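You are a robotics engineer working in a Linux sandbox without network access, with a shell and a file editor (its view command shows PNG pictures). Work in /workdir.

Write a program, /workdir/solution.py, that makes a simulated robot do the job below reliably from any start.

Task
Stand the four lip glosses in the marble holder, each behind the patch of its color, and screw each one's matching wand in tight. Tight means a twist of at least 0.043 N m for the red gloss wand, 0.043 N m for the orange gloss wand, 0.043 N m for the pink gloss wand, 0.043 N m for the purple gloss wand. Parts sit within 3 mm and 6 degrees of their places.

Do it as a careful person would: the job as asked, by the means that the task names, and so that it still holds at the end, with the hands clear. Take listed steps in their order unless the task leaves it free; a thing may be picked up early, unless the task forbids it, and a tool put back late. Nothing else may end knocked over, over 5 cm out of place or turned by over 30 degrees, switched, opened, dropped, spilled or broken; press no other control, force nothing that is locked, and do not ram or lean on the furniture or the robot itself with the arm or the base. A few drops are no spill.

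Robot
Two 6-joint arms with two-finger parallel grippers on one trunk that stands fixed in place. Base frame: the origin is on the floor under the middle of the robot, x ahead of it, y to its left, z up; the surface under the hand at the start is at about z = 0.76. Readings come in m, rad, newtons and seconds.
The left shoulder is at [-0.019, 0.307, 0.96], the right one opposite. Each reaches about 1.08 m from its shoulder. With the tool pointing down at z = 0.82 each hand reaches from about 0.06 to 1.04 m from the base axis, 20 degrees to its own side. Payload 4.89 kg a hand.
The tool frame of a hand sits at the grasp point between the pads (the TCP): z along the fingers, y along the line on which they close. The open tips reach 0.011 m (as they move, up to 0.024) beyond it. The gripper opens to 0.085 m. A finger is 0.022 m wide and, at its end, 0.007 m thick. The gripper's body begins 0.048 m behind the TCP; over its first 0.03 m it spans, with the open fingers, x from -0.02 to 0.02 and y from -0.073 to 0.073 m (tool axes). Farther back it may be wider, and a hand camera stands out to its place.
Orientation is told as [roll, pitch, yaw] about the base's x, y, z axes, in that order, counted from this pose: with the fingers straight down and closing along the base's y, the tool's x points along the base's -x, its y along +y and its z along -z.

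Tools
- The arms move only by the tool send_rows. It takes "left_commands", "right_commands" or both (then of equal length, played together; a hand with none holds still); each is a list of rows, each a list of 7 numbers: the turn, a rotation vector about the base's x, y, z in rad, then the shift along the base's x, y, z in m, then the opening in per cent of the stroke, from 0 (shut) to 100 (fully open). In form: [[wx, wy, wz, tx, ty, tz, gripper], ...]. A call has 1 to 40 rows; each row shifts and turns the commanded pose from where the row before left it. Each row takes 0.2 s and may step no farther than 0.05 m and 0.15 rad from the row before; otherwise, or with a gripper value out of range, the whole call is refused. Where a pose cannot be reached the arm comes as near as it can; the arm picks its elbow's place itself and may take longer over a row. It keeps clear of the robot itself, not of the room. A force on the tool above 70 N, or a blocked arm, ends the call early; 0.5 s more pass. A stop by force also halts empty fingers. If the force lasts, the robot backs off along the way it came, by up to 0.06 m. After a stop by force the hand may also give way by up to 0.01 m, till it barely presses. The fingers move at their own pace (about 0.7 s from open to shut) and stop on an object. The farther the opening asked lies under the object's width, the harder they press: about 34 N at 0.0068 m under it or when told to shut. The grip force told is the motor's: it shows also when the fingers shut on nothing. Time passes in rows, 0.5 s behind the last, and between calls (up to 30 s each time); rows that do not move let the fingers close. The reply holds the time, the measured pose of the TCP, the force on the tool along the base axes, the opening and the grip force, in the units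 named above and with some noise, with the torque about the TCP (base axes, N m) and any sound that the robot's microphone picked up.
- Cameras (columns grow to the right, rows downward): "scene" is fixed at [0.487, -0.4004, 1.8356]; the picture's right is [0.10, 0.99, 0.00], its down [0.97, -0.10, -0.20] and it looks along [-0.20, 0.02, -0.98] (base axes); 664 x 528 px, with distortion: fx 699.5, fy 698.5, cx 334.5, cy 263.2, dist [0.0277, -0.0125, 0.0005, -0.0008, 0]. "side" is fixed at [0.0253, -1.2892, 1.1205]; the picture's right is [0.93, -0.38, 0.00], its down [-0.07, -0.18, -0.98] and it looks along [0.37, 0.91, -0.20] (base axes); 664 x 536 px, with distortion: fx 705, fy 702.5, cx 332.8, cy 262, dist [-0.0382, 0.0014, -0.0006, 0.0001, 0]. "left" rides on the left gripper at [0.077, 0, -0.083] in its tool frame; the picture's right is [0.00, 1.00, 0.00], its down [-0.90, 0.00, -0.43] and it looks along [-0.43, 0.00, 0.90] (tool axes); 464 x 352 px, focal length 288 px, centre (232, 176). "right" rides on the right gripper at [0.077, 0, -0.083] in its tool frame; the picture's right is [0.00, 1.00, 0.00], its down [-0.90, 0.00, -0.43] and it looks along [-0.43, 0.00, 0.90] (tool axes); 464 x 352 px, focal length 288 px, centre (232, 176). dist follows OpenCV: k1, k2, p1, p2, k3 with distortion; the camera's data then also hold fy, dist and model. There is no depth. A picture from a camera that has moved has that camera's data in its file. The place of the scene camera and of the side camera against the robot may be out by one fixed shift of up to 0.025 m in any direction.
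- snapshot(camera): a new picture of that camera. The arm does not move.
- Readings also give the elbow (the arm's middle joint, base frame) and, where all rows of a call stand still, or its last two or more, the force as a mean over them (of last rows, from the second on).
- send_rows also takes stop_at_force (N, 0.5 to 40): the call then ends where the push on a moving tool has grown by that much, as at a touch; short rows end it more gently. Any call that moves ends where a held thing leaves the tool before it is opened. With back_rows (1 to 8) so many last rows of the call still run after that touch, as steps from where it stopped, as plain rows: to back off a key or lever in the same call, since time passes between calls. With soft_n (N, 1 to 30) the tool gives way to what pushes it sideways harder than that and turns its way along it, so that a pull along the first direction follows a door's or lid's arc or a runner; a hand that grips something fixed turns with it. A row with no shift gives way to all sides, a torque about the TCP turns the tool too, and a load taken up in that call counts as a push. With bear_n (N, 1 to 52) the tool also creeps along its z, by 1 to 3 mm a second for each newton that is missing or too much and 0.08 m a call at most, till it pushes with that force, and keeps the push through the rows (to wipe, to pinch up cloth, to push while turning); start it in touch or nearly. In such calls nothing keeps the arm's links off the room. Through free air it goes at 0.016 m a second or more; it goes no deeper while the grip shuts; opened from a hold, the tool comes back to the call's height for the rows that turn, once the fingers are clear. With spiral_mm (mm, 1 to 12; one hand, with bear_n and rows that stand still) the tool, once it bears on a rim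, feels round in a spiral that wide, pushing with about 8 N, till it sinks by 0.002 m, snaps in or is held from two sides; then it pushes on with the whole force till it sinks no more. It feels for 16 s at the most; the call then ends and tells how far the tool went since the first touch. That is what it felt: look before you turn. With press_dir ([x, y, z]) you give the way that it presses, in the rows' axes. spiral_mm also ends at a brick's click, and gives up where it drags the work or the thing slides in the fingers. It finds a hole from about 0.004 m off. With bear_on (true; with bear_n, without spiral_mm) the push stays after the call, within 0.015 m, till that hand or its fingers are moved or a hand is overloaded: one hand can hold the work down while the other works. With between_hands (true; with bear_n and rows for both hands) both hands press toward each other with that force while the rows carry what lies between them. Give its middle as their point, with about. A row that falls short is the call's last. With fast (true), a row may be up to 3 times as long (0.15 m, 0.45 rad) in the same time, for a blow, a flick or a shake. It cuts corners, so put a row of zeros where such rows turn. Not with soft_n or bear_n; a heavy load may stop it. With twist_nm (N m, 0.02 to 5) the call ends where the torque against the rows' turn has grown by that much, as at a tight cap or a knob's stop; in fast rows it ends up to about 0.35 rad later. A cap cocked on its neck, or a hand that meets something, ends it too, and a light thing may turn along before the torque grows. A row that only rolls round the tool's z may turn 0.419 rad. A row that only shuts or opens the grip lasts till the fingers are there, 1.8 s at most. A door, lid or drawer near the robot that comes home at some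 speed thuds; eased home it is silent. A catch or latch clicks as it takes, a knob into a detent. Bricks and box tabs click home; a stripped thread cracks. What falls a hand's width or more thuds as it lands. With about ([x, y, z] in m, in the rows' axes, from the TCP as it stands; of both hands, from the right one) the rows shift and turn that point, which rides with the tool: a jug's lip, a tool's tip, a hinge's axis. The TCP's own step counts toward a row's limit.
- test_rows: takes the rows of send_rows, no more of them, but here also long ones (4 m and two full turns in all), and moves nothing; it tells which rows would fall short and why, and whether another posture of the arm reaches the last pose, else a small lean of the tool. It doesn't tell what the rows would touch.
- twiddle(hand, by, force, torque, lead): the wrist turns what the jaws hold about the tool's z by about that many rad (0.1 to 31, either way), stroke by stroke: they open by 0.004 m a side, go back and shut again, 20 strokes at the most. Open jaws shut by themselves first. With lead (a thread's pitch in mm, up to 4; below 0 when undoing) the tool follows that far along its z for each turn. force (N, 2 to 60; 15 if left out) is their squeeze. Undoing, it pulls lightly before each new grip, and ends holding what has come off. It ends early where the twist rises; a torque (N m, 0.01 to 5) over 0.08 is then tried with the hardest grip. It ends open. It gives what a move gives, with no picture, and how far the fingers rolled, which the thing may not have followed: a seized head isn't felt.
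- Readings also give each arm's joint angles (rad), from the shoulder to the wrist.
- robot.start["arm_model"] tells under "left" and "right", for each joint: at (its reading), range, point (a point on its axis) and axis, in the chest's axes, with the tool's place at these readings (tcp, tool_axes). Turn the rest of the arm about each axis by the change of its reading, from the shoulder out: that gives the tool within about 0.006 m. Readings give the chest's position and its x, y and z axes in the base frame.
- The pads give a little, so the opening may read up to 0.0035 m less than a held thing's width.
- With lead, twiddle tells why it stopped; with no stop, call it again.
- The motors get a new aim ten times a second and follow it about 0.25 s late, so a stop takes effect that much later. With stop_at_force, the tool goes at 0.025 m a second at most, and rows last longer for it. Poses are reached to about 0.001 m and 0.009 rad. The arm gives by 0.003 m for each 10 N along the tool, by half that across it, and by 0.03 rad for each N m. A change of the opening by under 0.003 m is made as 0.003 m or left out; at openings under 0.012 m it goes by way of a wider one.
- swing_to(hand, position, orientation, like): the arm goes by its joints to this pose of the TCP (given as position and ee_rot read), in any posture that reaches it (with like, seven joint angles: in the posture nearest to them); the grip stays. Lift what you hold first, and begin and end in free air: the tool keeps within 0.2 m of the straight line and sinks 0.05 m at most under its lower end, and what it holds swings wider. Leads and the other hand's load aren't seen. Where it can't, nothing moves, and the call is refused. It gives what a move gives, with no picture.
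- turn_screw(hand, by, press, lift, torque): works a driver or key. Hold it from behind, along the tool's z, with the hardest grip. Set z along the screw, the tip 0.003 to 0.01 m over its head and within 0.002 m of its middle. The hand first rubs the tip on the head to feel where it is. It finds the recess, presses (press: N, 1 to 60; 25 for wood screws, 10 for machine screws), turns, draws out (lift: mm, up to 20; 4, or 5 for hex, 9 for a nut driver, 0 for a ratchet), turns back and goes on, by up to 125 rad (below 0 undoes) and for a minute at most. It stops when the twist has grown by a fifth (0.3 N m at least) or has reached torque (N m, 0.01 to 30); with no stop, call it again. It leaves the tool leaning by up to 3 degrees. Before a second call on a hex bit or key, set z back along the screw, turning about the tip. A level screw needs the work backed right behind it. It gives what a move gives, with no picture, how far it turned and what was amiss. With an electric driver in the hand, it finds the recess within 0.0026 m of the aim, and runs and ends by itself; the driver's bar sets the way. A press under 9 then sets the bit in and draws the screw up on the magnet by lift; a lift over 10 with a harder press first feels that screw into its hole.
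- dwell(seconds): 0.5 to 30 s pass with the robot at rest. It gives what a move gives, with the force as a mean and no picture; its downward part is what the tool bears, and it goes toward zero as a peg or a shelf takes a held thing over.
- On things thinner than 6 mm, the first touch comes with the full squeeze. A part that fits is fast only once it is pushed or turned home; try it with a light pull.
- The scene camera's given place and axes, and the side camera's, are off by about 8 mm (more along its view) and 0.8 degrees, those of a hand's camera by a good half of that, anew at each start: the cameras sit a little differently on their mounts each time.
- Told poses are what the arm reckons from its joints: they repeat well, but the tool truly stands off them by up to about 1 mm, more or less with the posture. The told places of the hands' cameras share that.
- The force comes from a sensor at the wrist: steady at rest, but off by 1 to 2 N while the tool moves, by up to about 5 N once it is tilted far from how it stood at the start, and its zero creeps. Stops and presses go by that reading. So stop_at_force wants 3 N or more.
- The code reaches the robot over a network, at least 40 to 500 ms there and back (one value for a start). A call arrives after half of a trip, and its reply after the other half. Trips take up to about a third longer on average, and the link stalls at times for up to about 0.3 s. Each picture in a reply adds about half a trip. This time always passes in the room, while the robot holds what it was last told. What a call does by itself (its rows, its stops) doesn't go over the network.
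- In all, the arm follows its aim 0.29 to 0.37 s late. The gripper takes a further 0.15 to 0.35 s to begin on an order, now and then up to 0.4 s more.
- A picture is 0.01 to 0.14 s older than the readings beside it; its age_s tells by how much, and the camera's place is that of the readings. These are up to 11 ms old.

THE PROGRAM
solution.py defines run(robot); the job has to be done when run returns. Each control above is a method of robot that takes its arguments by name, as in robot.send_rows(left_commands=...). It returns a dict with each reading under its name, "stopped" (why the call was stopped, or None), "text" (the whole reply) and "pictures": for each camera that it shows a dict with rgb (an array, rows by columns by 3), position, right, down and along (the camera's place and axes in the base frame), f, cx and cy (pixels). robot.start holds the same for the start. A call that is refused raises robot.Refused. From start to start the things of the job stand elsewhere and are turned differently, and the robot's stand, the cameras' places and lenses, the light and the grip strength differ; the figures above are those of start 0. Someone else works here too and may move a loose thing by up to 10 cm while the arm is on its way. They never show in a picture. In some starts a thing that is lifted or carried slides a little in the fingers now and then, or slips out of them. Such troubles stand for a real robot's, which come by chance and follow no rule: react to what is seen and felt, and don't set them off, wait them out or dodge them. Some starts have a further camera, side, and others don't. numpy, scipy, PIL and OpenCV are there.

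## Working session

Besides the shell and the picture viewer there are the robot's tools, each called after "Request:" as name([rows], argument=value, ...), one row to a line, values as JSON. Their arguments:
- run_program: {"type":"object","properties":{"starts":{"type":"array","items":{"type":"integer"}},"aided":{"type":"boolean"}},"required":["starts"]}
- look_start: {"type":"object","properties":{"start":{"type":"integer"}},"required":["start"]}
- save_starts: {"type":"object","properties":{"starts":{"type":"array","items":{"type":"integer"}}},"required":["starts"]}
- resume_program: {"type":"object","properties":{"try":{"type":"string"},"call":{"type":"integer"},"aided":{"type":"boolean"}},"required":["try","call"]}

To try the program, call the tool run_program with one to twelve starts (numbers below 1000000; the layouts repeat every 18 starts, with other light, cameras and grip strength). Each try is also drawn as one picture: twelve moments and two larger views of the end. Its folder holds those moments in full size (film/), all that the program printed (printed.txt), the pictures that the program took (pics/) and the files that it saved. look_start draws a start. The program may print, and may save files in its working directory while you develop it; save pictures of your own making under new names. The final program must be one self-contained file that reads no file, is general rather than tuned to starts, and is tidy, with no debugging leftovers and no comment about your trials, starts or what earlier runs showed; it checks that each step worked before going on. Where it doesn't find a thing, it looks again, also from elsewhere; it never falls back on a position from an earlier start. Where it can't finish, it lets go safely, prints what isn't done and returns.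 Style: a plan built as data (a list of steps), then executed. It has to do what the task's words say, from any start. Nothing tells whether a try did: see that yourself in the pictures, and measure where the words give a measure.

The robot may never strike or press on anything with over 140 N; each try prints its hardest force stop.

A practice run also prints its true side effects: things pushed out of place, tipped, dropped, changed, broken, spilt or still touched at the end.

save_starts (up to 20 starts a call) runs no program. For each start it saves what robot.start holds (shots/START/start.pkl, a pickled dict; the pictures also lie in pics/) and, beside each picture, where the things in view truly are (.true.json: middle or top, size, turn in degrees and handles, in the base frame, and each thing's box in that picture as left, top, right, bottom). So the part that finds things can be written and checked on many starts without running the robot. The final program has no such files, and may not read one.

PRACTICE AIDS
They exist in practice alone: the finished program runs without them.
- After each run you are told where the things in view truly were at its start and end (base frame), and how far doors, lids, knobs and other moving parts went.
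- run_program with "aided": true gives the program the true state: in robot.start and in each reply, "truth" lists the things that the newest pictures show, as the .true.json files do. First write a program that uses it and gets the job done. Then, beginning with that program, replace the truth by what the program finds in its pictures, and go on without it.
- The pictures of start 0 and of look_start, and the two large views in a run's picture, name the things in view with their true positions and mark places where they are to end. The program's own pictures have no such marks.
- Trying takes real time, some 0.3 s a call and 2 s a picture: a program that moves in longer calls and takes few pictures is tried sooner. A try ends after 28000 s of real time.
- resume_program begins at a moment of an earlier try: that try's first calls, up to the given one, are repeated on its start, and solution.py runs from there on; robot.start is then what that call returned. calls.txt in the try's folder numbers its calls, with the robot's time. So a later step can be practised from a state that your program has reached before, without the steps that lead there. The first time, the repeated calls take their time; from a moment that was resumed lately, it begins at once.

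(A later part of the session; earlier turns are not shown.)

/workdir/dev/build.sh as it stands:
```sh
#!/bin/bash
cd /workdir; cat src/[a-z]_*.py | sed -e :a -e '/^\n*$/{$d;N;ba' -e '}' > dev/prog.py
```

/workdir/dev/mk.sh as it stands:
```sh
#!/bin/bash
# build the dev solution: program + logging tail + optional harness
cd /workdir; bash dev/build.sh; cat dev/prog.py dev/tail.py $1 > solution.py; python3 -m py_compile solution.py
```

```bash
cd /workdir; sed -n 1020,1534p dev/prog.py
```

```text
    def next_transfer(self, arms, part, place):
        """A transfer to the place or else to the open table, from where the first of the arms can go on.

        A tube that a leaning hand cannot bring to its pocket is first stood up on the table.
        """
        def targets():
            yield place
            for spot in spots:
                yield from standing(spot) if on_holder else ()
                yield from (rest for rest in standing(spot) + lying(spot) if self.transfer(arms[0], part, rest, place))
            for spot in spots:
                yield from (rest for rest in lying(spot)
                            if any(self.transfer(arms[0], part, rest, upright) for upright in standing(spot)))

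        def standing(spot):
            return [pose(spot, (yaw + turn) * UP) for turn in (0, np.pi / 4) if part.shape is TUBE]

        def lying(spot):
            axes = [np.array([np.cos(angle), np.sin(angle), 0]) for angle in yaw + np.radians((180, 135, 225, 90, 270))]
            return [frame_along(part.shape, spot + part.shape.radius * UP, axis) for axis in axes
                    if axis @ part.axis < 0.95 or apart(spot, part.middle) > 0.05]

        spots, yaw = self.free_spots(part), heading(self.holder)
        on_holder = holder_box(self.holder).distance(part.frame[:3, 3]) < 0.003
        for arm in arms:
            for target in targets():
                if transfer := self.transfer(arm, part, part.frame, target):
                    return transfer
        raise Trouble(f"the fingers have no room round the {part.shape.name}, or its place is not free")

    def free_spots(self, part):
        """Points on the open table before the holder where a part could be put down, the roomiest first."""
        obstacles = self.obstacles(but=part)[1:]
        grid = itertools.product((-0.11, -0.14), np.arange(-0.2, 0.25, 0.04), [-HOLDER_SIZE[2]])
        spots = carry(self.holder, list(grid))
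        room = np.min([box.distance(spots + 0.015 * UP) for box in obstacles], axis=0)
        order = np.argsort(0.1 * apart(spots, part.middle) - np.minimum(room, 0.08))
        return spots[order[room[order] > 0.055]][:8]


def grips(part, goal):
    """The ways to hold a part that is to go from how it rests now to how the goal rests."""
    shape, width = part.shape, 2 * part.shape.radius

    def from_one_side(lean, height):
        """The fingers end just short of what the part lies on."""
        depth = fingertip(width) * abs(np.sin(lean)) + FINGER_WIDTH / 2 * abs(np.cos(lean))
        return pose((np.sign(lean) * (depth + 0.002 - shape.radius), 0, height), (0, lean, 0))

    if part.upright:
        shifts = (0, -0.006, 0.006) if shape is TUBE else (0,)
        for lean, shift in itertools.product(np.arange(-0.75, 0.76, 0.15), shifts):
            yield Grip(abs(lean) + 30 * abs(shift), pose((shift, 0, shape.grip_height), (0, lean, 0)), width)
    elif goal.upright:
        # The hand leans by half of the quarter turn at either end, with its camera facing the hole.
        leans = (-0.7, -0.85, -0.6, -1.0) if shape is TUBE else (-0.7, -0.85, -0.6)
        for lean in leans if part.lying else ():
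            yield Grip(abs(lean + 0.7), from_one_side(lean, shape.grip_height), width)
    else:
        for side, tilt, along in itertools.product((1, -1), np.linspace(-0.8, 0.8, 5), np.linspace(-1, 1, 9)):
            height = shape.middle + along * (shape.half + 0.005) + 0.012 * np.sin(tilt)
            yield Grip(0.4 * abs(tilt) + 0.4 * along ** 2, from_one_side(side * (np.pi / 2 - tilt), height), width)
        # End to end, for a part that lies along a wall; on a wand the fingers stay above the stem.
        low, depth = (0.0, 0.006) if shape is TUBE else (shape.middle - shape.half, -0.003)
        for side, shift in itertools.product((1, -1), np.linspace(-0.007, 0.007, 5)):
            hold = pose((shift, (low + shape.length) / 2 * side, fingertip(shape.length - low) - depth))
            yield Grip(0.5 + 20 * abs(shift), pose(turn=np.pi / 2 * UP) @ pose(turn=(side * np.pi / 2, 0, 0)) @ hold,
                       shape.length - low)


# ---------------------------------------------------------------------------------- the steps

class Job:
    """The steps of the plan, and the looking and handling that they are made of."""

    def __init__(self, robot):
        self.robot, self.bench = robot, Bench()
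        self.arms = Arm(robot, "right"), Arm(robot, "left")  # the second only does what the first cannot
        self.unsearched, self.taken_from = [], None
        self.twists, self.restarted, self.looked_over = {}, set(), False

    @property
    def floor(self):
        return self.bench.table + TRAVEL_HEIGHT

    def use(self, arm):
        """Work with this arm from now on, with the other one out of the way."""
        if arm is not self.arm:
            self.arm.park(self.floor)
            self.arm = arm
        if arm.camera.patches is None and not self.calibrate():
            raise Trouble(f"the {arm.name} camera does not show the holder")
        return arm

    # ------------------------------------------------------------------ looking

    def look_at(self, target, distance, turn):
        """A view of a point with the arm in use."""
        arm, hand = self.arm, self.bench.viewpoint(self.arm, target, distance, turn)
        if hand is None:
            raise Trouble("no pose of the arm gives a view of the place")
        if not arm.held:
            arm.opening = FULL_OPENING
        arm.travel(hand, self.floor)
        return arm.look()

    def views_of(self, target, distance, turns):
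        """Views of a point with the first arm that gets them all; none if neither does."""
        for arm in self.arms:
            if all(self.bench.viewpoint(arm, target, distance, turn) is not None for turn in turns):
                self.use(arm)
                return [self.look_at(target, distance, turn) for turn in turns]
        return []

    def holder_clues(self):
        """Rough poses of the holder: from the scene camera, with the arms moved aside, then from a hand."""
        headings, middle = np.radians(np.arange(0, 360, 7.5)), np.array([0.65, -0.2, TABLE_Z + HOLDER_SIZE[2]])
        for aside in (None, (0.25, -0.3, 0.2), (0.25, 0.2, 0.2)):
            if aside:
                self.arm.travel(pose(self.arm.root + np.multiply(aside, (1, self.arm.side, 1))), self.floor)
            picture = self.robot.snapshot(camera="scene")["pictures"]["scene"]
            yield guess_holder(View(picture, Camera()), middle, 0.5, headings, 0.003)
        for offset in ((0.35, 0.3), (0.35, -0.05), (0.5, 0.3), (0.5, -0.05)):
            self.arm.travel(pose(self.arm.root + (offset[0], offset[1] * self.arm.side, 0.22)), self.floor)
            yield guess_holder(self.arm.look(), middle, 0.5, headings, 0.003)

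    def find_holder(self):
        self.arms[1].park(self.floor)
        for score, guess in self.holder_clues():
            if score > 0.55:
                self.bench.holder = guess
                if self.calibrate():
                    return
        raise Trouble("no picture shows the holder")

    def sight_holder(self):
        """Find the holder around where it was last seen; returns whether it is there."""
        bench, last = self.bench, self.bench.holder
        headings = heading(last) + np.radians(np.arange(-48, 49, 4))
        for yaw, distance in ((0.0, 0.30), (0.8, 0.36), (-0.8, 0.42)):
            view = self.look_at(last[:3, 3], distance, (yaw, 0.1, 0))
            score, bench.holder = guess_holder(view, last[:3, 3], 0.14, headings)
            bench.holder, support = fit_edges([view], bench.holder, [0.004, 0.004, 0, 0, 0, 0.05],
                                              holder_outline(bench.blinds() + self.arm.load(view.hand)), (4, 2, 1.5))
            # Either will do: parts in the pockets spoil the score, and an uncalibrated camera the support.
            if max(score, support) > 0.6:
                return True
            bench.holder = last
        return False

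    def calibrate(self):
        """Look at the holder from all round, to learn its pose, how the camera sits and the patches' colours."""
        bench, camera, views, last = self.bench, self.arm.camera, [], self.bench.holder
        if not self.sight_holder():
            return False
        for turn in ((0, 0, 0), (0.3, -0.3, 0), (1.4, 0, 0), (-0.6, 0, 0.3), (-1.9, 0, 0)):
            views.append(self.look_at(bench.holder[:3, 3], 0.25 if views else 0.21, turn))
            start = raised(bench.holder, TABLE_Z - bench.table)
            bench.holder, support = fit_edges(views, start, [0.01, 0.01, 0.002, 0, 0, 0.05],
                                              holder_outline(bench.blinds()), (6, 4, 2, 1.5), camera)
        if support < 0.7:
            bench.holder, camera.mount = last, np.zeros(6)
            return False
        bench.slots = read_patches(views[0], bench.holder)
        return True

    def track_holder(self, view):
        """Bring the holder's pose up to date from a near view; returns whether it is about where it was."""
        bench = self.bench
        blinds = bench.blinds() + self.arm.load(view.hand)
        holder, support = fit_edges([view], bench.holder, [0.003, 0.003, 0, 0, 0, 0.02],
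                                    holder_outline(blinds), (6, 3, 1.5))
        if support > 0.5 and patches_agree(view, holder, bench.slots, blinds):
            bench.holder = holder
            return True
        return False

    def find_holder_again(self):
        print("The holder is not where it was; looking for it.")
        if not self.sight_holder():
            raise Trouble("the holder is no longer to be seen")

    def refit(self, view, part, heights=(0,)):
        """A part's pose from one near view, if it is about where it was or this much higher; else None."""
        spread = [0.002, 0.002, 0, 0, 0, 0.1 * (part.shape is TUBE)] if part.upright else [0, 0.003, 0.003, 0.08, 0, 0]
        blinds = [holder_box(self.bench.holder), *self.bench.blinds(but=part), *self.arm.load(view.hand)]
        pivot = pose(part.shape.middle * UP)
        fit = max((fit_part([view], part.shape, raised(part.frame, height), pivot, spread, blinds, (6, 3, 1.5))
                   for height in heights), key=lambda fit: fit.support)
        if fit.support > 0.45 and apart(fit.middle, part.middle) < 0.006:
            return replace(part, frame=fit.frame, support=fit.support)
        return None

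    def search(self, middle):
        if views := self.views_of(middle, 0.35, ((0, 0.2, 0), (0.9, -0.05, 0))):
            self.bench.observe(views, middle, 0.22)

    def search_from(self, place):
        """Line up the places to search for what is missing, nearest to this one first."""
        grid = [carry(self.bench.holder, (x, y, 0)) for x in (-0.14, 0.08) for y in (-0.36, -0.18, 0, 0.18, 0.36)]
        self.unsearched = [np.append(place[:2], self.bench.holder[2, 3])]
        self.unsearched += sorted(grid, key=lambda spot: apart(spot, place))

    def survey(self):
        for side in (0.15, -0.2):
            self.search(carry(self.bench.holder, (-0.04, side, 0)))
        self.search_from(self.bench.holder[:3, 3])

    def inspect(self, part):
        """Take a close look at a part; one that rests oddly gets a third view, from the side."""
        turns = ((0, 0.28, 0), (0, -0.12, 0), (0, 0.15, 0.4))[:2 if part.upright and part.doubt < 0.05 else 3]
        if views := self.views_of(part.middle + part.shape.half * UP * part.upright, 0.175, turns):
            self.bench.observe(views, part.middle, 0.07, close=True)
        else:
            self.bench.loose.remove(part)

    def locate(self, shape, colour):
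        """The part of this shape and colour, named only after a close look at all of its kind."""
        while True:
            named = self.bench.named(shape)
            unchecked = [part for part in named.values() if not part.checked]
            complete = len(named) == len(self.bench.wanted(shape))
            if unchecked:
                self.inspect(min(unchecked, key=lambda part: apart(part.middle, self.arm.hand[:3, 3])))
            elif not complete and self.unsearched:
                self.search(self.unsearched.pop(0))
            elif colour in named and (complete or list(HUES)[named[colour].misfits.argmin()] == colour):
                return named[colour]
            else:
                self.search_from(self.bench.holder[:3, 3])
                raise Trouble(f"no picture shows the {colour} {shape.name}")

    # ------------------------------------------------------------------ handling

    def come_down_on(self, part, stance, hold, heights=(0,), follow=True):
        """Bring the open fingers round a part, following it if it is seen a little off; returns it as seen."""
        arm, self.looked_over = self.arm, False
        arm.opening = stance.opening
        hand = part.frame @ stance.turn @ hold
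        height = max(0.045, self.floor - 0.035 - arm.lowest(hand))
        arm.travel(raised(hand, height), self.floor)
        seen = self.refit(arm.look(), part, heights)
        if seen is None:
            part.checked = False
            self.search_from(part.middle)
            raise Trouble(f"the {part.shape.name} is not where it was seen")
        if follow:
            hand = seen.frame @ stance.turn @ hold
        arm.move(raised(hand, height))
        if arm.lower_by(height, 5.0) or np.linalg.norm((arm.hand - hand)[:3, 3]) > 0.004:
            part.checked = False
            arm.avoided.append(hand)
            raise Trouble(f"the fingers did not get down round the {part.shape.name}")
        return seen

    def take(self, part, transfer):
        arm, grip = self.use(transfer.arm), transfer.grip
        seen = self.come_down_on(part, transfer.take, grip.hold)
        arm.set_fingers(grip.width - 0.009)
        part.checked = False
        if abs(arm.gap - grip.width) > 0.0035:
            raise Trouble(f"the fingers shut to {arm.gap * 1000:.0f} mm, not on a {part.shape.name}")
        # The pads centre the part and square it to themselves; what it is off by along them remains.
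        off = inverse(arm.hand) @ seen.frame @ transfer.take.turn @ grip.hold
        off = pose(off[:3, 3] * (1, 0, 1), (0, np.arctan2(off[0, 2], off[2, 2]), 0))
        self.bench.loose.remove(part)
        arm.held, self.taken_from = replace(part, frame=off @ inverse(grip.hold)), arm.aim

    def carry_to(self, hand):
        """Carry the held part to over this pose of the hand, just high enough to pass what is on the way."""
        arm = self.arm
        way = np.linspace(arm.hand[:3, 3], hand[:3, 3], 12)
        tops = [max(box.corners[:, 2].max() for box in part.boxes) for part in self.bench.parts()
                if apart(way, part.middle).min() < 0.05 or arm.hand[2, 2] < 0.95]
        floor = max([self.bench.table + TUBE.length, *tops]) + 0.016
        arm.travel(arm.above(hand, floor), floor)

    def sight_place(self, colour, taken):
        """From one view: where the held part sits in the hand, and the frame that it is to go to, or None."""
        arm, view = self.arm, self.arm.look()
        arm.held = find_held(view, taken)
        if arm.held.support < 0.35:
            raise Trouble(f"the picture does not show how the {taken.shape.name} sits in the fingers")
        holder_seen, pocket = self.track_holder(view), self.bench.place(TUBE, colour)
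        if taken.shape is TUBE:
            return pocket if holder_seen else None
        # A leaning hand's camera may see the tube but not the holder under it.
        if tube := self.refit(view, Part(TUBE, pocket)):
            return raised(tube.frame, WAND_RESTING)
        if holder_seen:
            raise Trouble(f"the picture does not show the {colour} lip gloss in its pocket")
        return None

    def insert(self, colour, stance):
        """Carry the held part over its hole, line it up by eye and lower it by feel until it is seated."""
        arm, taken = self.arm, self.arm.held
        depth = POCKET_DEPTH if taken.shape is TUBE else TUBE.length - WAND_RESTING

        def height_over(place):
            return (arm.hand @ arm.held.frame - place)[2, 3]

        def hand_for(place, height, nudge=(0, 0)):
            return raised(place, height) @ stance.turn @ pose((*nudge, 0)) @ inverse(arm.held.frame)

        def line_up():
            for _ in range(3):
                if (place := self.sight_place(colour, taken)) is None:
                    raise Trouble("the holder is not where it was a moment ago")
                miss = apart((arm.hand @ arm.held.frame)[:3, 3], place[:3, 3])
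                arm.move(hand_for(place, max(height_over(place), depth + 0.004)))
                if miss < 0.0008:
                    break
            return place

        for _ in range(3):
            self.carry_to(hand_for(self.bench.place(taken.shape, colour), depth + 0.015))
            if (place := self.sight_place(colour, taken)) is not None:
                break
            self.find_holder_again()
        else:
            raise Trouble("the holder does not show from over its pocket")
        arm.move(hand_for(place, max(height_over(place), depth + 0.01)))
        touched = arm.lower_by(height_over(place) - depth - 0.006)
        for nudge in PROBES:
            if touched:
                arm.move(raised(arm.aim, 0.006))
            if any(nudge):
                arm.move(hand_for(place, height_over(place), nudge))
            else:
                place = line_up()
            touched = arm.lower_by(height_over(place) + 0.008)
            if height_over(place) < depth / 2:
                return
        arm.avoided.append(arm.aim)
        raise Trouble(f"the {taken.shape.name} meets the rim and does not go in")

    def put_down(self, hand):
        """Lower the held part by feel to where this pose of the hand has it rest, and let go."""
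        arm = self.arm
        self.carry_to(hand)
        arm.lower_by(arm.aim[2, 3] - hand[2, 3] + 0.004)
        self.bench.loose.append(replace(arm.held, frame=arm.hand @ arm.held.frame, doubt=0.0, checked=False))
        arm.let_go(self.floor)

    def bring(self, shape, colour):
        """Put a tube into its pocket, or a wand into its tube, and see that it is there."""
        bench = self.bench
        for _ in range(4):
            part = self.locate(shape, colour)
            if bench.in_place(part, colour):
                return bench.settle(part, colour)
            place = bench.place(shape, colour)
            transfer = bench.next_transfer(self.arms, part, place)
            self.take(part, transfer)
            if transfer.target is place:
                break
            self.put_down(transfer.target @ transfer.put.turn @ inverse(self.arm.held.frame))
        else:
            raise Trouble(f"the {colour} {shape.name} does not come to rest where it can be taken")
        self.insert(colour, transfer.put)
        self.arm.let_go(self.floor)
        self.taken_from, part.frame = None, bench.place(shape, colour)
        seen = self.refit(self.arm.look(), part, WAND_HEIGHTS if shape is WAND else (0,))
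        if seen is None:
            bench.loose.append(part)
            raise Trouble(f"the picture does not show the {colour} {shape.name} in its place")
        bench.settle(seen, colour)

    def twiddle(self, angle, torque):
        """Turn the wand between the fingers until it resists with this torque; returns how far that went."""
        arm, lead = self.arm, float(np.copysign(THREAD_PITCH, angle))
        arm.note(reply := self.robot.twiddle(hand=arm.name, by=angle, force=15, lead=lead, torque=torque))
        arm.aim = arm.hand
        return abs(reply["fingers rolled"])

    def feel_twist(self):
        """Grip the wand and turn it on in small steps; returns the twist that it holds against."""
        arm = self.arm
        arm.set_fingers(2 * WAND.radius - 0.005)
        at_rest, twist = arm.twist, 0.0
        for _ in range(16):
            arm.send([arm.aim @ pose(turn=-0.015 * UP)] * 3)
            twist = arm.twist - at_rest
            if twist >= TIGHT_TWIST:
                arm.send([arm.aim @ pose(turn=0.09 * UP)])
                break
        arm.set_fingers(0.028)
        return twist

    def tighten(self, colour):
        """Screw a wand in about its tube's axis until it holds the twist; one that jams gets a second start."""
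        def wand():
            return Part(WAND, raised(bench.holder @ bench.placed[TUBE, colour], WAND_RESTING))

        bench, hold = self.bench, pose((0, 0, 0.080))
        obstacles = [box for box in bench.obstacles() if apart(box.frame[:3, 3], wand().middle) > 0.007]
        for arm in self.arms:
            if stance := bench.stance(arm, wand(), hold, (0.032,), obstacles, hanging=0.03):
                break
        else:
            raise Trouble(f"neither hand gets squarely over the {colour} gloss wand")
        self.use(arm)
        try:
            self.come_down_on(wand(), stance, hold, WAND_HEIGHTS, follow=False)
        except Trouble:
            self.look_over()
            raise
        turned = 0.0
        for _ in range(3):
            turned += self.twiddle(1.3 * THREAD_TURN, 0.08)
            if (twist := self.feel_twist()) >= TIGHT_TWIST:
                break
        else:
            raise Trouble(f"the {colour} gloss wand turns on with a twist of only {twist:.3f} N m")
        if turned < THREAD_TURN / 2 and colour not in self.restarted:
            self.restarted.add(colour)
            self.twiddle(-THREAD_TURN, 0.3)
            raise Trouble(f"the {colour} gloss wand went tight too soon, as if cocked on the neck, and is undone")
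        self.twists[colour] = twist
        arm.let_go(self.floor)

    def look_over(self):
        """Look at the holder; forget whatever it does not show in its place."""
        bench = self.bench
        self.use(self.arms[0])
        for _ in range(2):
            if self.track_holder(view := self.look_at(bench.holder[:3, 3] + 0.04 * UP, 0.22, (0, -0.25, 0))):
                break
            self.find_holder_again()
        for shape, colour in list(bench.placed):
            part = Part(shape, bench.place(shape, colour))
            if not self.refit(view, part, WAND_HEIGHTS if shape is WAND else (0,)):
                print(f"The {colour} {shape.name} does not show in its place.")
                del bench.placed[shape, colour]
                self.twists.pop(colour, None)
                self.search_from(part.middle)
        self.looked_over = True

    def make_safe(self):
        """After trouble: put back what is held, open the fingers and rise clear."""
        arm, lost = self.arm, self.arm.hand[:3, 3]
        try:
            if arm.held:
                self.put_down(self.taken_from)
        finally:
            arm.let_go(self.floor)
            if self.taken_from is not None:
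                self.search_from(lost)
                self.taken_from = None


# ---------------------------------------------------------------------------------- the plan

@dataclass(eq=False)
class Step:
    """Steps are taken stage by stage. A step that fails twice goes to the back of its stage."""
    stage: int
    text: str
    action: object
    needs: tuple = ()
    holds: object = None  # tells whether what the step achieved still holds
    tries: int = 0
    worked: bool = False

    @property
    def done(self):
        return self.worked and (self.holds is None or self.holds())


def make_plan(job):
    def placed(shape, colour):
        return lambda: (shape, colour) in job.bench.placed

    holder = Step(0, "find the holder", job.find_holder)
    survey = Step(1, "look for the parts", job.survey, (holder,))
    plan = [holder, survey]
    for colour in HUES:
        stand = Step(2, f"stand the {colour} lip gloss behind its patch", partial(job.bring, TUBE, colour),
                     (survey,), placed(TUBE, colour))
        dip = Step(3, f"put the {colour} gloss wand into its lip gloss", partial(job.bring, WAND, colour),
                   (stand,), placed(WAND, colour))
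        screw = Step(3, f"screw the {colour} gloss wand in tight", partial(job.tighten, colour),
                     (dip,), partial(job.twists.get, colour))
        plan += [stand, dip, screw]
    return plan + [Step(4, "look the work over", job.look_over, (survey,), lambda: job.looked_over)]


def attempt(action):
    """Do something; returns what went wrong, or None. Whatever it was, the hands can then be made safe."""
    try:
        action()
    except Exception as trouble:
        return str(trouble) if isinstance(trouble, Trouble) else repr(trouble)
    return None


def run(robot):
    job = Job(robot)
    plan = make_plan(job)
    while ready := [step for step in plan
                    if not step.done and step.tries < TRIES and all(need.done for need in step.needs)]:
        step = min(ready, key=lambda step: (step.stage, step.tries // 2))
        trouble = attempt(step.action)
        step.worked = trouble is None
        step.tries += 1
        if trouble:
            print(f"Could not yet {step.text}: {trouble}.")
            attempt(job.make_safe)
    attempt(partial(job.arm.park, job.floor))
    for colour, twist in job.twists.items():
        print(f"The {colour} gloss wand held a twist of {twist:.3f} N m; {NEEDED_TWIST} N m is asked.")
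    undone = [step.text for step in plan if not step.done]
    print("Not done: " + "; ".join(undone) + "." if undone else "All steps are done.")
```

```bash
cd /workdir; bash dev/mk.sh; tail -5 solution.py; wc -l solution.py; ls runs | tail -5
```

```text
_run=run
def run(robot):
    try: _run(_R(robot))
    except Exception: log(_tb.format_exc()); raise
    finally: _pickle.dump(_KEEP,open('keep.pkl','wb'))
1616 solution.py
024_start110
024_start111
025_start101
025_start103
025_start110
```

Request:
run_program(starts=[112,113,114,115,116,117,118,119,120,121,122,123])

```text
start 112: the program ran to its end; ended at 736 s after 267 calls; force stops 0; side effects: none; picture: runs/026_start112/film.png
truly, at the start (base frame, m): red lip gloss middle [0.553, -0.305, 0.794], turned 4.0 degrees; orange lip gloss middle [0.38, -0.395, 0.794], turned -122.0 degrees; pink lip gloss middle [0.605, -0.353, 0.794], turned -79.0 degrees; purple lip gloss middle [0.485, -0.35, 0.794], turned -100.0 degrees; red gloss wand middle [0.577, -0.639, 0.808], turned -88.0 degrees; orange gloss wand middle [0.493, -0.642, 0.808], turned -88.0 degrees; pink gloss wand middle [0.619, -0.637, 0.808], turned -88.0 degrees; purple gloss wand middle [0.535, -0.64, 0.808], turned -88.0 degrees; marble holder middle [0.54, -0.49, 0.778], turned -90.0 degrees; wand block middle [0.556, -0.639, 0.786], turned -88.0 degrees; face cloth middle [0.792, -0.052, 0.763], its own corners [[0.649, 0.075, 0.764], [0.663, -0.185, 0.763], [0.926, -0.173, 0.763], [0.911, 0.086, 0.765]], 100% lying open; brush washing bowl middle [0.8, -0.29, 0.786], turned -90.0 degrees
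truly, at the end (base frame, m): red lip gloss middle [0.554, -0.421, 0.805], turned 0.0 degrees; orange lip gloss middle [0.554, -0.467, 0.805], turned -90.0 degrees; pink lip gloss middle [0.554, -0.513, 0.805], turned -90.0 degrees; purple lip gloss middle [0.554, -0.559, 0.805], turned -90.0 degrees; red gloss wand middle [0.554, -0.421, 0.826], turned -77.0 degrees; orange gloss wand middle [0.554, -0.467, 0.826], turned -44.0 degrees; pink gloss wand middle [0.554, -0.513, 0.826], turned -42.0 degrees; purple gloss wand middle [0.554, -0.559, 0.826], turned -41.0 degrees
truly, parts that move: silver hair clip arm turns from 0 (shut) to 24 (open) degrees: -0 at the start, -0 to -0 on the way, -0 at the end; gold hair clip arm turns from 0 (shut) to 24 (open) degrees: -0 at the start, -0 to -0 on the way, -0 at the end; mirror light knob turns from 0 (shut) to 120 (open) degrees: 0 at the start, 0 to 0 on the way, 0 at the end
All steps are done.

start 113: the program ran to its end; ended at 639 s after 238 calls; force stops 0; side effects: none; picture: runs/026_start113/film.png
truly, at the start (base frame, m): red lip gloss middle [0.511, -0.398, 0.794], turned -59.0 degrees; orange lip gloss middle [0.602, -0.278, 0.794], turned -76.0 degrees; pink lip gloss middle [0.549, -0.278, 0.794], turned -89.0 degrees; purple lip gloss middle [0.496, -0.274, 0.794], turned -51.0 degrees; red gloss wand middle [0.581, -0.669, 0.808], turned -80.0 degrees; orange gloss wand middle [0.499, -0.683, 0.808], turned -80.0 degrees; pink gloss wand middle [0.623, -0.661, 0.808], turned -80.0 degrees; purple gloss wand middle [0.54, -0.676, 0.808], turned -80.0 degrees; wand block middle [0.561, -0.672, 0.786], turned -80.0 degrees; marble holder middle [0.59, -0.44,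 0.778], turned -90.0 degrees; bangle middle [0.81, -0.48, 0.765], turned -90.0 degrees; mirror head middle [0.928, -0.766, 1.088], turned to 0.0 degrees (shut 0.0, open 180.0); mirror light knob middle [0.862, -0.771, 0.79], turned to 0.0 degrees (shut 0.0, open 120.0)
truly, at the end (base frame, m): red lip gloss middle [0.604, -0.371, 0.805], turned -90.0 degrees; orange lip gloss middle [0.604, -0.417, 0.804], turned -91.0 degrees; pink lip gloss middle [0.604, -0.463, 0.805], turned -90.0 degrees; purple lip gloss middle [0.604, -0.509, 0.805], turned -90.0 degrees; red gloss wand middle [0.604, -0.371, 0.826], turned -80.0 degrees; orange gloss wand middle [0.604, -0.417, 0.826], turned -28.0 degrees; pink gloss wand middle [0.604, -0.463, 0.826], turned -35.0 degrees; purple gloss wand middle [0.604, -0.509, 0.826], turned -41.0 degrees; wand block middle [0.561, -0.672, 0.786], turned -80.0 degrees
truly, parts that move: mirror head turns from 0 (shut) to 180 (open) degrees: 0 at the start, 0 to 0 on the way, 0 at the end; mirror light knob turns from 0 (shut) to 120 (open) degrees: 0 at the start, 0 to 0 on the way, 0 at the end; silver hair clip arm turns from 0 (shut) to 24 (open) degrees: -0 at the start, -0 to -0 on the way, -0 at the end; gold hair clip arm turns from 0 (shut) to 24 (open) degrees: -0 at the start, -0 to -0 on the way, -0 at the end; palette lid turns from 0 (shut) to 135 (open) degrees: -0 at the start, -0 to -0 on the way, -0 at the end
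All steps are done.

start 114: the program ran to its end; ended at 740 s after 242 calls; force stops 0; side effects: none; picture: runs/026_start114/film.png
truly, at the start (base frame, m): red lip gloss middle [0.505, -0.285, 0.794], turned -108.0 degrees; orange lip gloss middle [0.413, -0.394, 0.794], turned -70.0 degrees; pink lip gloss middle [0.622, -0.35, 0.794], turned 36.0 degrees; purple lip gloss middle [0.392, -0.319, 0.794], turned 72.0 degrees; red gloss wand middle [0.544, -0.644, 0.808], turned -97.0 degrees; orange gloss wand middle [0.461, -0.635, 0.808], turned -97.0 degrees; pink gloss wand middle [0.586, -0.649, 0.808], turned -97.0 degrees; purple gloss wand middle [0.502, -0.639, 0.808], turned -97.0 degrees; marble holder middle [0.54, -0.49, 0.778], turned -90.0 degrees; face cloth middle [0.792, -0.052, 0.763], its own corners [[0.649, 0.075, 0.764], [0.663, -0.185, 0.763], [0.926, -0.173, 0.763], [0.911, 0.086, 0.765]], 100% lying open; wand block middle [0.523, -0.642, 0.786], turned -97.0 degrees; brush washing bowl middle [0.8, -0.29, 0.786], turned -90.0 degrees
truly, at the end (base frame, m): red lip gloss middle [0.554, -0.421, 0.804], turned -91.0 degrees; orange lip gloss middle [0.554, -0.467, 0.805], turned -90.0 degrees; pink lip gloss middle [0.554, -0.513, 0.805], turned 0.0 degrees; purple lip gloss middle [0.554, -0.559, 0.805], turned 90.0 degrees; red gloss wand middle [0.554, -0.421, 0.826], turned -97.0 degrees; orange gloss wand middle [0.554, -0.467, 0.826], turned -52.0 degrees; pink gloss wand middle [0.554, -0.513, 0.826], turned -52.0 degrees; purple gloss wand middle [0.554, -0.559, 0.826], turned -56.0 degrees; wand block middle [0.523, -0.642, 0.786], turned -97.0 degrees
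truly, parts that move: silver hair clip arm turns from 0 (shut) to 24 (open) degrees: -0 at the start, -0 to -0 on the way, -0 at the end; gold hair clip arm turns from 0 (shut) to 24 (open) degrees: -0 at the start, -0 to -0 on the way, -0 at the end; mirror light knob turns from 0 (shut) to 120 (open) degrees: 0 at the start, 0 to 0 on the way, 0 at the end
All steps are done.

start 115: the program ran to its end; ended at 646 s after 241 calls; force stops 0; side effects: none; picture: runs/026_start115/film.png
truly, at the start (base frame, m): red lip gloss middle [0.491, -0.335, 0.794], turned -104.0 degrees; orange lip gloss middle [0.409, -0.252, 0.794], turned 152.0 degrees; pink lip gloss middle [0.513, -0.273, 0.794], turned 73.0 degrees; purple lip gloss middle [0.333, -0.451, 0.794], turned -107.0 degrees; red gloss wand middle [0.458, -0.728, 0.808], turned -96.0 degrees; orange gloss wand middle [0.374, -0.72, 0.808], turned -96.0 degrees; pink gloss wand middle [0.5, -0.732, 0.808], turned -96.0 degrees; purple gloss wand middle [0.416, -0.724, 0.808], turned -96.0 degrees; wand block middle [0.437, -0.726, 0.786], turned -96.0 degrees; face cloth middle [0.742, -0.051, 0.763], its own corners [[0.599, 0.075, 0.764], [0.613, -0.184, 0.763], [0.876, -0.173, 0.763], [0.861, 0.086, 0.765]], 100% lying open
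truly, at the end (base frame, m): red lip gloss middle [0.504, -0.421, 0.805], turned -90.0 degrees; orange lip gloss middle [0.504, -0.467, 0.805], turned 180.0 degrees; pink lip gloss middle [0.503, -0.513, 0.805], turned 90.0 degrees; purple lip gloss middle [0.504, -0.559, 0.805], turned -90.0 degrees; red gloss wand middle [0.504, -0.421, 0.826], turned -95.0 degrees; orange gloss wand middle [0.504, -0.467, 0.826], turned -52.0 degrees; pink gloss wand middle [0.503, -0.513, 0.826], turned -50.0 degrees; purple gloss wand middle [0.504, -0.559, 0.826], turned -148.0 degrees; wand block middle [0.437, -0.726, 0.786], turned -96.0 degrees
truly, parts that move: silver hair clip arm turns from 0 (shut) to 24 (open) degrees: -0 at the start, -0 to -0 on the way, -0 at the end; gold hair clip arm turns from 0 (shut) to 24 (open) degrees: -0 at the start, -0 to -0 on the way, -0 at the end; mirror light knob turns from 0 (shut) to 120 (open) degrees: 0 at the start, 0 to 0 on the way, 0 at the end; palette lid turns from 0 (shut) to 135 (open) degrees: -0 at the start, -0 to -0 on the way, -0 at the end
All steps are done.

start 116: the program ran to its end; ended at 598 s after 242 calls; force stops 0; side effects: none; picture: runs/026_start116/film.png
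truly, at the start (base frame, m): red lip gloss middle [0.514, -0.307, 0.794], turned -80.0 degrees; orange lip gloss middle [0.448, -0.379, 0.794], turned 26.0 degrees; pink lip gloss middle [0.623, -0.408, 0.794], turned 34.0 degrees; purple lip gloss middle [0.584, -0.28, 0.794], turned -75.0 degrees; red gloss wand middle [0.564, -0.684, 0.808], turned -93.0 degrees; orange gloss wand middle [0.48, -0.679, 0.808], turned -93.0 degrees; pink gloss wand middle [0.606, -0.686, 0.808], turned -93.0 degrees; purple gloss wand middle [0.522, -0.682, 0.808], turned -93.0 degrees; marble holder middle [0.54, -0.49, 0.778], turned -90.0 degrees; wand block middle [0.543, -0.683, 0.786], turned -93.0 degrees; bangle middle [0.76, -0.53, 0.765], turned -90.0 degrees
truly, at the end (base frame, m): red lip gloss middle [0.554, -0.421, 0.805], turned -90.0 degrees; orange lip gloss middle [0.554, -0.467, 0.804], turned 0.0 degrees; pink lip gloss middle [0.554, -0.513, 0.805], turned 0.0 degrees; purple lip gloss middle [0.554, -0.559, 0.805], turned -90.0 degrees; red gloss wand middle [0.554, -0.421, 0.826], turned -93.0 degrees; orange gloss wand middle [0.554, -0.467, 0.826], turned -122.0 degrees; pink gloss wand middle [0.554, -0.513, 0.826], turned -124.0 degrees; purple gloss wand middle [0.554, -0.559, 0.826], turned -43.0 degrees; wand block middle [0.543, -0.683, 0.786], turned -93.0 degrees
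truly, parts that move: silver hair clip arm turns from 0 (shut) to 24 (open) degrees: -0 at the start, -0 to -0 on the way, -0 at the end; mirror light knob turns from 0 (shut) to 120 (open) degrees: 0 at the start, 0 to 0 on the way, 0 at the end; gold hair clip arm turns from 0 (shut) to 24 (open) degrees: -0 at the start, -0 to -0 on the way, -0 at the end
All steps are done.

start 117: the program ran to its end; ended at 674 s after 274 calls; force stops 0; side effects: none; picture: runs/026_start117/film.png
truly, at the start (base frame, m): red lip gloss middle [0.664, 0.032, 0.794], turned -62.0 degrees; orange lip gloss middle [0.516, 0.066, 0.794], turned -56.0 degrees; pink lip gloss middle [0.595, 0.122, 0.794], turned -31.0 degrees; purple lip gloss middle [0.588, -0.065, 0.794], turned -56.0 degrees; red gloss wand middle [0.884, -0.218, 0.808], turned -72.0 degrees; orange gloss wand middle [0.804, -0.244, 0.808], turned -72.0 degrees; pink gloss wand middle [0.924, -0.205, 0.808], turned -72.0 degrees; purple gloss wand middle [0.844, -0.231, 0.808], turned -72.0 degrees; brush washing bowl middle [0.806, 0.255, 0.786], turned -45.0 degrees; face cloth middle [0.631, 0.417, 0.763], its own corners [[0.441, 0.406, 0.764], [0.635, 0.232, 0.763], [0.812, 0.426, 0.763], [0.619, 0.599, 0.765]], 100% lying open; marble holder middle [0.764, -0.071, 0.778], turned -45.0 degrees; wand block middle [0.864, -0.224, 0.786], turned -72.0 degrees
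truly, at the end (base frame, m): red lip gloss middle [0.725, -0.012, 0.804], turned -45.0 degrees; orange lip gloss middle [0.757, -0.045, 0.805], turned 45.0 degrees; pink lip gloss middle [0.79, -0.077, 0.805], turned -45.0 degrees; purple lip gloss middle [0.822, -0.11, 0.805], turned -45.0 degrees; red gloss wand middle [0.725, -0.012, 0.826], turned -72.0 degrees; orange gloss wand middle [0.757, -0.045, 0.826], turned -20.0 degrees; pink gloss wand middle [0.79, -0.077, 0.826], turned -40.0 degrees; purple gloss wand middle [0.822, -0.11, 0.826], turned -21.0 degrees; face cloth middle [0.631, 0.417, 0.763], its own corners [[0.441, 0.406, 0.764], [0.635, 0.232, 0.763], [0.812, 0.426, 0.763], [0.619, 0.599, 0.765]], 100% lying open
truly, parts that move: mirror light knob turns from 0 (shut) to 120 (open) degrees: 0 at the start, 0 to 0 on the way, 0 at the end; silver hair clip arm turns from 0 (shut) to 24 (open) degrees: -0 at the start, -0 to -0 on the way, -0 at the end; gold hair clip arm turns from 0 (shut) to 24 (open) degrees: -0 at the start, -0 to -0 on the way, -0 at the end
All steps are done.

start 118: the program ran to its end; ended at 657 s after 240 calls; force stops 0; side effects: none; picture: runs/026_start118/film.png
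truly, at the start (base frame, m): red lip gloss middle [0.658, -0.163, 0.794], turned -4.0 degrees; orange lip gloss middle [0.598, 0.094, 0.794], turned -53.0 degrees; pink lip gloss middle [0.627, -0.017, 0.794], turned -55.0 degrees; purple lip gloss middle [0.532, -0.113, 0.794], turned -43.0 degrees; red gloss wand middle [0.93, -0.254, 0.808], turned -53.0 degrees; orange gloss wand middle [0.863, -0.305, 0.808], turned -53.0 degrees; pink gloss wand middle [0.964, -0.229, 0.808], turned -53.0 degrees; purple gloss wand middle [0.897, -0.28, 0.808], turned -53.0 degrees; brush washing bowl middle [0.806, 0.184, 0.786], turned -45.0 degrees; marble holder middle [0.764, -0.141, 0.778], turned -45.0 degrees; face cloth middle [0.631, 0.347, 0.763], its own corners [[0.441, 0.335, 0.764], [0.635, 0.162, 0.763], [0.812, 0.356, 0.763], [0.619, 0.529, 0.765]], 100% lying open
truly, at the end (base frame, m): red lip gloss middle [0.725, -0.083, 0.805], turned -45.0 degrees; orange lip gloss middle [0.757, -0.115, 0.805], turned -45.0 degrees; pink lip gloss middle [0.79, -0.148, 0.805], turned -45.0 degrees; purple lip gloss middle [0.822, -0.18, 0.805], turned -45.0 degrees; red gloss wand middle [0.725, -0.083, 0.826], turned -54.0 degrees; orange gloss wand middle [0.757, -0.115, 0.826], turned -3.0 degrees; pink gloss wand middle [0.79, -0.148, 0.826], turned 11.0 degrees; purple gloss wand middle [0.822, -0.18, 0.826], turned -3.0 degrees
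truly, parts that move: silver hair clip arm turns from 0 (shut) to 24 (open) degrees: -0 at the start, -0 to -0 on the way, -0 at the end; gold hair clip arm turns from 0 (shut) to 24 (open) degrees: -0 at the start, -0 to -0 on the way, -0 at the end; mirror light knob turns from 0 (shut) to 120 (open) degrees: 0 at the start, 0 to 0 on the way, 0 at the end
All steps are done.

start 119: the program ran to its end; ended at 761 s after 288 calls; force stops 0; side effects: none; picture: runs/026_start119/film.png
truly, at the start (base frame, m): red lip gloss middle [0.672, 0.192, 0.794], turned -25.0 degrees; orange lip gloss middle [0.586, 0.042, 0.794], turned -52.0 degrees; pink lip gloss middle [0.659, 0.23, 0.794], turned -144.0 degrees; purple lip gloss middle [0.592, 0.23, 0.794], turned -160.0 degrees; red gloss wand middle [0.893, -0.072, 0.808], turned -67.0 degrees; orange gloss wand middle [0.816, -0.104, 0.808], turned -67.0 degrees; pink gloss wand middle [0.932, -0.056, 0.808], turned -67.0 degrees; purple gloss wand middle [0.855, -0.088, 0.808], turned -67.0 degrees; wand block middle [0.874, -0.08, 0.786], turned -67.0 degrees; brush washing bowl middle [0.806, 0.396, 0.786], turned -45.0 degrees; marble holder middle [0.764, 0.071, 0.778], turned -45.0 degrees; face cloth middle [0.631, 0.559, 0.763], its own corners [[0.441, 0.547, 0.764], [0.635, 0.374, 0.763], [0.812, 0.568, 0.763], [0.619, 0.741, 0.765]], 100% lying open
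truly, at the end (base frame, m): red lip gloss middle [0.725, 0.13, 0.805], turned -45.0 degrees; orange lip gloss middle [0.757, 0.097, 0.805], turned -45.0 degrees; pink lip gloss middle [0.79, 0.064, 0.804], turned -135.0 degrees; purple lip gloss middle [0.822, 0.032, 0.805], turned -135.0 degrees; red gloss wand middle [0.725, 0.13, 0.826], turned -67.0 degrees; orange gloss wand middle [0.757, 0.097, 0.826], turned -25.0 degrees; pink gloss wand middle [0.79, 0.064, 0.826], turned 123.0 degrees; purple gloss wand middle [0.822, 0.032, 0.826], turned -67.0 degrees; face cloth middle [0.631, 0.559, 0.763], its own corners [[0.441, 0.547, 0.764], [0.635, 0.374, 0.763], [0.812, 0.568, 0.763], [0.619, 0.741, 0.765]], 100% lying open
truly, parts that move: silver hair clip arm turns from 0 (shut) to 24 (open) degrees: -0 at the start, -0 to -0 on the way, -0 at the end; gold hair clip arm turns from 0 (shut) to 24 (open) degrees: -0 at the start, -0 to -0 on the way, -0 at the end; mirror light knob turns from 0 (shut) to 120 (open) degrees: 0 at the start, 0 to 0 on the way, 0 at the end
All steps are done.

start 120: the program ran to its end; ended at 694 s after 275 calls; force stops 0; side effects: none; picture: runs/026_start120/film.png
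truly, at the start (base frame, m): red lip gloss middle [0.503, 0.094, 0.794], turned -102.0 degrees; orange lip gloss middle [0.528, 0.178, 0.794], turned 40.0 degrees; pink lip gloss middle [0.684, 0.221, 0.794], turned -86.0 degrees; purple lip gloss middle [0.541, 0.086, 0.794], turned -58.0 degrees; red gloss wand middle [0.672, -0.209, 0.808], turned -62.0 degrees; orange gloss wand middle [0.598, -0.249, 0.808], turned -62.0 degrees; pink gloss wand middle [0.709, -0.19, 0.808], turned -62.0 degrees; purple gloss wand middle [0.635, -0.229, 0.808], turned -62.0 degrees; wand block middle [0.653, -0.219, 0.786], turned -62.0 degrees; mirror light knob middle [0.912, -0.371, 0.79], turned to 0.0 degrees (shut 0.0, open 120.0); paper tissue middle [0.867, -0.467, 0.762], its own corners [[0.809, -0.402, 0.762], [0.781, -0.491, 0.76], [0.924, -0.536, 0.76], [0.952, -0.44, 0.76]], 99% lying open; swatch card middle [0.765, -0.56, 0.76], turned -84.0 degrees; makeup mirror middle [0.978, -0.366, 0.929], turned -90.0 degrees; marble holder middle [0.64, -0.04, 0.778], turned -90.0 degrees; brush washing bowl middle [0.9, 0.16, 0.786], turned -90.0 degrees; nail polish cap middle [0.918, -0.615, 0.797], turned -102.0 degrees
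truly, at the end (base frame, m): red lip gloss middle [0.654, 0.029, 0.805], turned -90.0 degrees; orange lip gloss middle [0.654, -0.017, 0.805], turned 0.0 degrees; pink lip gloss middle [0.654, -0.063, 0.805], turned -90.0 degrees; purple lip gloss middle [0.654, -0.109, 0.804], turned -91.0 degrees; red gloss wand middle [0.654, 0.029, 0.826], turned -61.0 degrees; orange gloss wand middle [0.654, -0.017, 0.826], turned -18.0 degrees; pink gloss wand middle [0.654, -0.063, 0.826], turned -17.0 degrees; purple gloss wand middle [0.654, -0.109, 0.826], turned -19.0 degrees
truly, parts that move: mirror light knob turns from 0 (shut) to 120 (open) degrees: 0 at the start, 0 to 0 on the way, 0 at the end; palette lid turns from 0 (shut) to 135 (open) degrees: -0 at the start, -0 to -0 on the way, -0 at the end; silver hair clip arm turns from 0 (shut) to 24 (open) degrees: -0 at the start, -0 to -0 on the way, -0 at the end; gold hair clip arm turns from 0 (shut) to 24 (open) degrees: -0 at the start, -0 to -0 on the way, -0 at the end
All steps are done.

start 121: the program ran to its end; ended at 606 s after 241 calls; force stops 0; side effects: none; picture: runs/026_start121/film.png
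truly, at the start (base frame, m): red lip gloss middle [0.649, 0.004, 0.794], turned -46.0 degrees; orange lip gloss middle [0.56, 0.039, 0.794], turned -29.0 degrees; pink lip gloss middle [0.568, -0.083, 0.794], turned 108.0 degrees; purple lip gloss middle [0.628, -0.041, 0.794], turned -46.0 degrees; red gloss wand middle [0.884, -0.169, 0.808], turned -53.0 degrees; orange gloss wand middle [0.817, -0.22, 0.808], turned -53.0 degrees; pink gloss wand middle [0.917, -0.144, 0.808], turned -53.0 degrees; purple gloss wand middle [0.851, -0.195, 0.808], turned -53.0 degrees; brush washing bowl middle [0.806, 0.255, 0.786], turned -45.0 degrees; face cloth middle [0.631, 0.417, 0.763], its own corners [[0.441, 0.406, 0.764], [0.635, 0.232, 0.763], [0.812, 0.426, 0.763], [0.619, 0.599, 0.765]], 100% lying open; marble holder middle [0.764, -0.071, 0.778], turned -45.0 degrees; wand block middle [0.867, -0.182, 0.786], turned -53.0 degrees
truly, at the end (base frame, m): red lip gloss middle [0.725, -0.012, 0.805], turned -45.0 degrees; orange lip gloss middle [0.757, -0.044, 0.804], turned -45.0 degrees; pink lip gloss middle [0.79, -0.077, 0.804], turned 135.0 degrees; purple lip gloss middle [0.822, -0.11, 0.805], turned -45.0 degrees; red gloss wand middle [0.725, -0.012, 0.826], turned -54.0 degrees; orange gloss wand middle [0.757, -0.044, 0.826], turned -9.0 degrees; pink gloss wand middle [0.79, -0.077, 0.826], turned -25.0 degrees; purple gloss wand middle [0.822, -0.11, 0.826], turned -4.0 degrees; face cloth middle [0.631, 0.417, 0.763], its own corners [[0.441, 0.406, 0.764], [0.635, 0.232, 0.763], [0.812, 0.426, 0.763], [0.619, 0.599, 0.765]], 100% lying open
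truly, parts that move: silver hair clip arm turns from 0 (shut) to 24 (open) degrees: -0 at the start, -0 to -0 on the way, -0 at the end; gold hair clip arm turns from 0 (shut) to 24 (open) degrees: -0 at the start, -0 to -0 on the way, -0 at the end; mirror light knob turns from 0 (shut) to 120 (open) degrees: 0 at the start, 0 to 0 on the way, 0 at the end
All steps are done.

start 122: the program ran to its end; ended at 678 s after 252 calls; force stops 0; side effects: none; picture: runs/026_start122/film.png
truly, at the start (base frame, m): red lip gloss middle [0.613, -0.339, 0.794], turned -69.0 degrees; orange lip gloss middle [0.606, -0.212, 0.794], turned -10.0 degrees; pink lip gloss middle [0.613, -0.266, 0.794], turned 9.0 degrees; purple lip gloss middle [0.389, -0.351, 0.794], turned -97.0 degrees; red gloss wand middle [0.491, -0.65, 0.808], turned -60.0 degrees; orange gloss wand middle [0.418, -0.692, 0.808], turned -60.0 degrees; pink gloss wand middle [0.527, -0.63, 0.808], turned -60.0 degrees; purple gloss wand middle [0.454, -0.671, 0.808], turned -60.0 degrees; wand block middle [0.473, -0.661, 0.786], turned -60.0 degrees; face cloth middle [0.792, -0.001, 0.763], its own corners [[0.649, 0.125, 0.764], [0.663, -0.134, 0.763], [0.926, -0.123, 0.763], [0.911, 0.136, 0.765]], 100% lying open; brush washing bowl middle [0.8, -0.24, 0.786], turned -90.0 degrees; marble holder middle [0.54, -0.44, 0.778], turned -90.0 degrees
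truly, at the end (base frame, m): red lip gloss middle [0.554, -0.371, 0.805], turned -90.0 degrees; orange lip gloss middle [0.554, -0.417, 0.805], turned 0.0 degrees; pink lip gloss middle [0.554, -0.462, 0.805], turned 0.0 degrees; purple lip gloss middle [0.553, -0.508, 0.805], turned -89.0 degrees; red gloss wand middle [0.554, -0.371, 0.826], turned -61.0 degrees; orange gloss wand middle [0.554, -0.417, 0.826], turned -14.0 degrees; pink gloss wand middle [0.554, -0.462, 0.826], turned -16.0 degrees; purple gloss wand middle [0.553, -0.508, 0.826], turned -19.0 degrees; wand block middle [0.473, -0.661, 0.786], turned -60.0 degrees
truly, parts that move: silver hair clip arm turns from 0 (shut) to 24 (open) degrees: -0 at the start, -0 to -0 on the way, -0 at the end; gold hair clip arm turns from 0 (shut) to 24 (open) degrees: -0 at the start, -0 to -0 on the way, -0 at the end; mirror light knob turns from 0 (shut) to 120 (open) degrees: 0 at the start, 0 to 0 on the way, 0 at the end
All steps are done.

start 123: the program ran to its end; ended at 645 s after 241 calls; force stops 0; side effects: none; picture: runs/026_start123/film.png
truly, at the start (base frame, m): red lip gloss middle [0.686, 0.188, 0.794], turned -21.0 degrees; orange lip gloss middle [0.49, 0.076, 0.794], turned -58.0 degrees; pink lip gloss middle [0.577, 0.17, 0.794], turned -52.0 degrees; purple lip gloss middle [0.566, -0.026, 0.794], turned -31.0 degrees; red gloss wand middle [0.883, -0.183, 0.808], turned -47.0 degrees; orange gloss wand middle [0.822, -0.241, 0.808], turned -47.0 degrees; pink gloss wand middle [0.913, -0.154, 0.808], turned -47.0 degrees; purple gloss wand middle [0.852, -0.212, 0.808], turned -47.0 degrees; face cloth middle [0.631, 0.488, 0.763],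 its own corners [[0.441, 0.477, 0.764], [0.635, 0.303, 0.763], [0.812, 0.497, 0.763], [0.619, 0.67, 0.765]], 100% lying open; brush washing bowl middle [0.806, 0.325, 0.786], turned -45.0 degrees; silver hair clip arm middle [0.971, 0.314, 0.84], turned to -0.0 degrees (shut 0.0, open 24.0); hair clip middle [0.972, 0.314, 0.838], turned -51.0 degrees; gold hair clip arm middle [0.986, 0.329, 0.84], turned to -0.0 degrees (shut 0.0, open 24.0); hair clip middle [0.986, 0.329, 0.838], turned -43.0 degrees; black hair clip arm middle [1.001, 0.344, 0.84], turned to -0.0 degrees (shut 0.0, open 24.0); hair clip middle [1.001, 0.344, 0.838], turned -35.0 degrees
truly, at the end (base frame, m): red lip gloss middle [0.725, 0.059, 0.805], turned -45.0 degrees; orange lip gloss middle [0.757, 0.026, 0.805], turned -45.0 degrees; pink lip gloss middle [0.79, -0.006, 0.805], turned -45.0 degrees; purple lip gloss middle [0.822, -0.039, 0.805], turned -45.0 degrees; red gloss wand middle [0.725, 0.059, 0.826], turned -46.0 degrees; orange gloss wand middle [0.757, 0.026, 0.826], turned 3.0 degrees; pink gloss wand middle [0.79, -0.006, 0.826], turned -2.0 degrees; purple gloss wand middle [0.822, -0.039, 0.826], turned -6.0 degrees; face cloth middle [0.631, 0.488, 0.763], its own corners [[0.441, 0.477, 0.764], [0.635, 0.303, 0.763], [0.812, 0.497, 0.763], [0.619, 0.67, 0.765]], 100% lying open
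truly, parts that move: silver hair clip arm turns from 0 (shut) to 24 (open) degrees: -0 at the start, -0 to -0 on the way, -0 at the end; gold hair clip arm turns from 0 (shut) to 24 (open) degrees: -0 at the start, -0 to -0 on the way, -0 at the end; black hair clip arm turns from 0 (shut) to 24 (open) degrees: -0 at the start, -0 to -0 on the way, -0 at the end; mirror light knob turns from 0 (shut) to 120 (open) degrees: 0 at the start, 0 to 0 on the way, 0 at the end; mirror head turns from 0 (shut) to 180 (open) degrees: 0 at the start, 0 to 0 on the way, 0 at the end
All steps are done.
```

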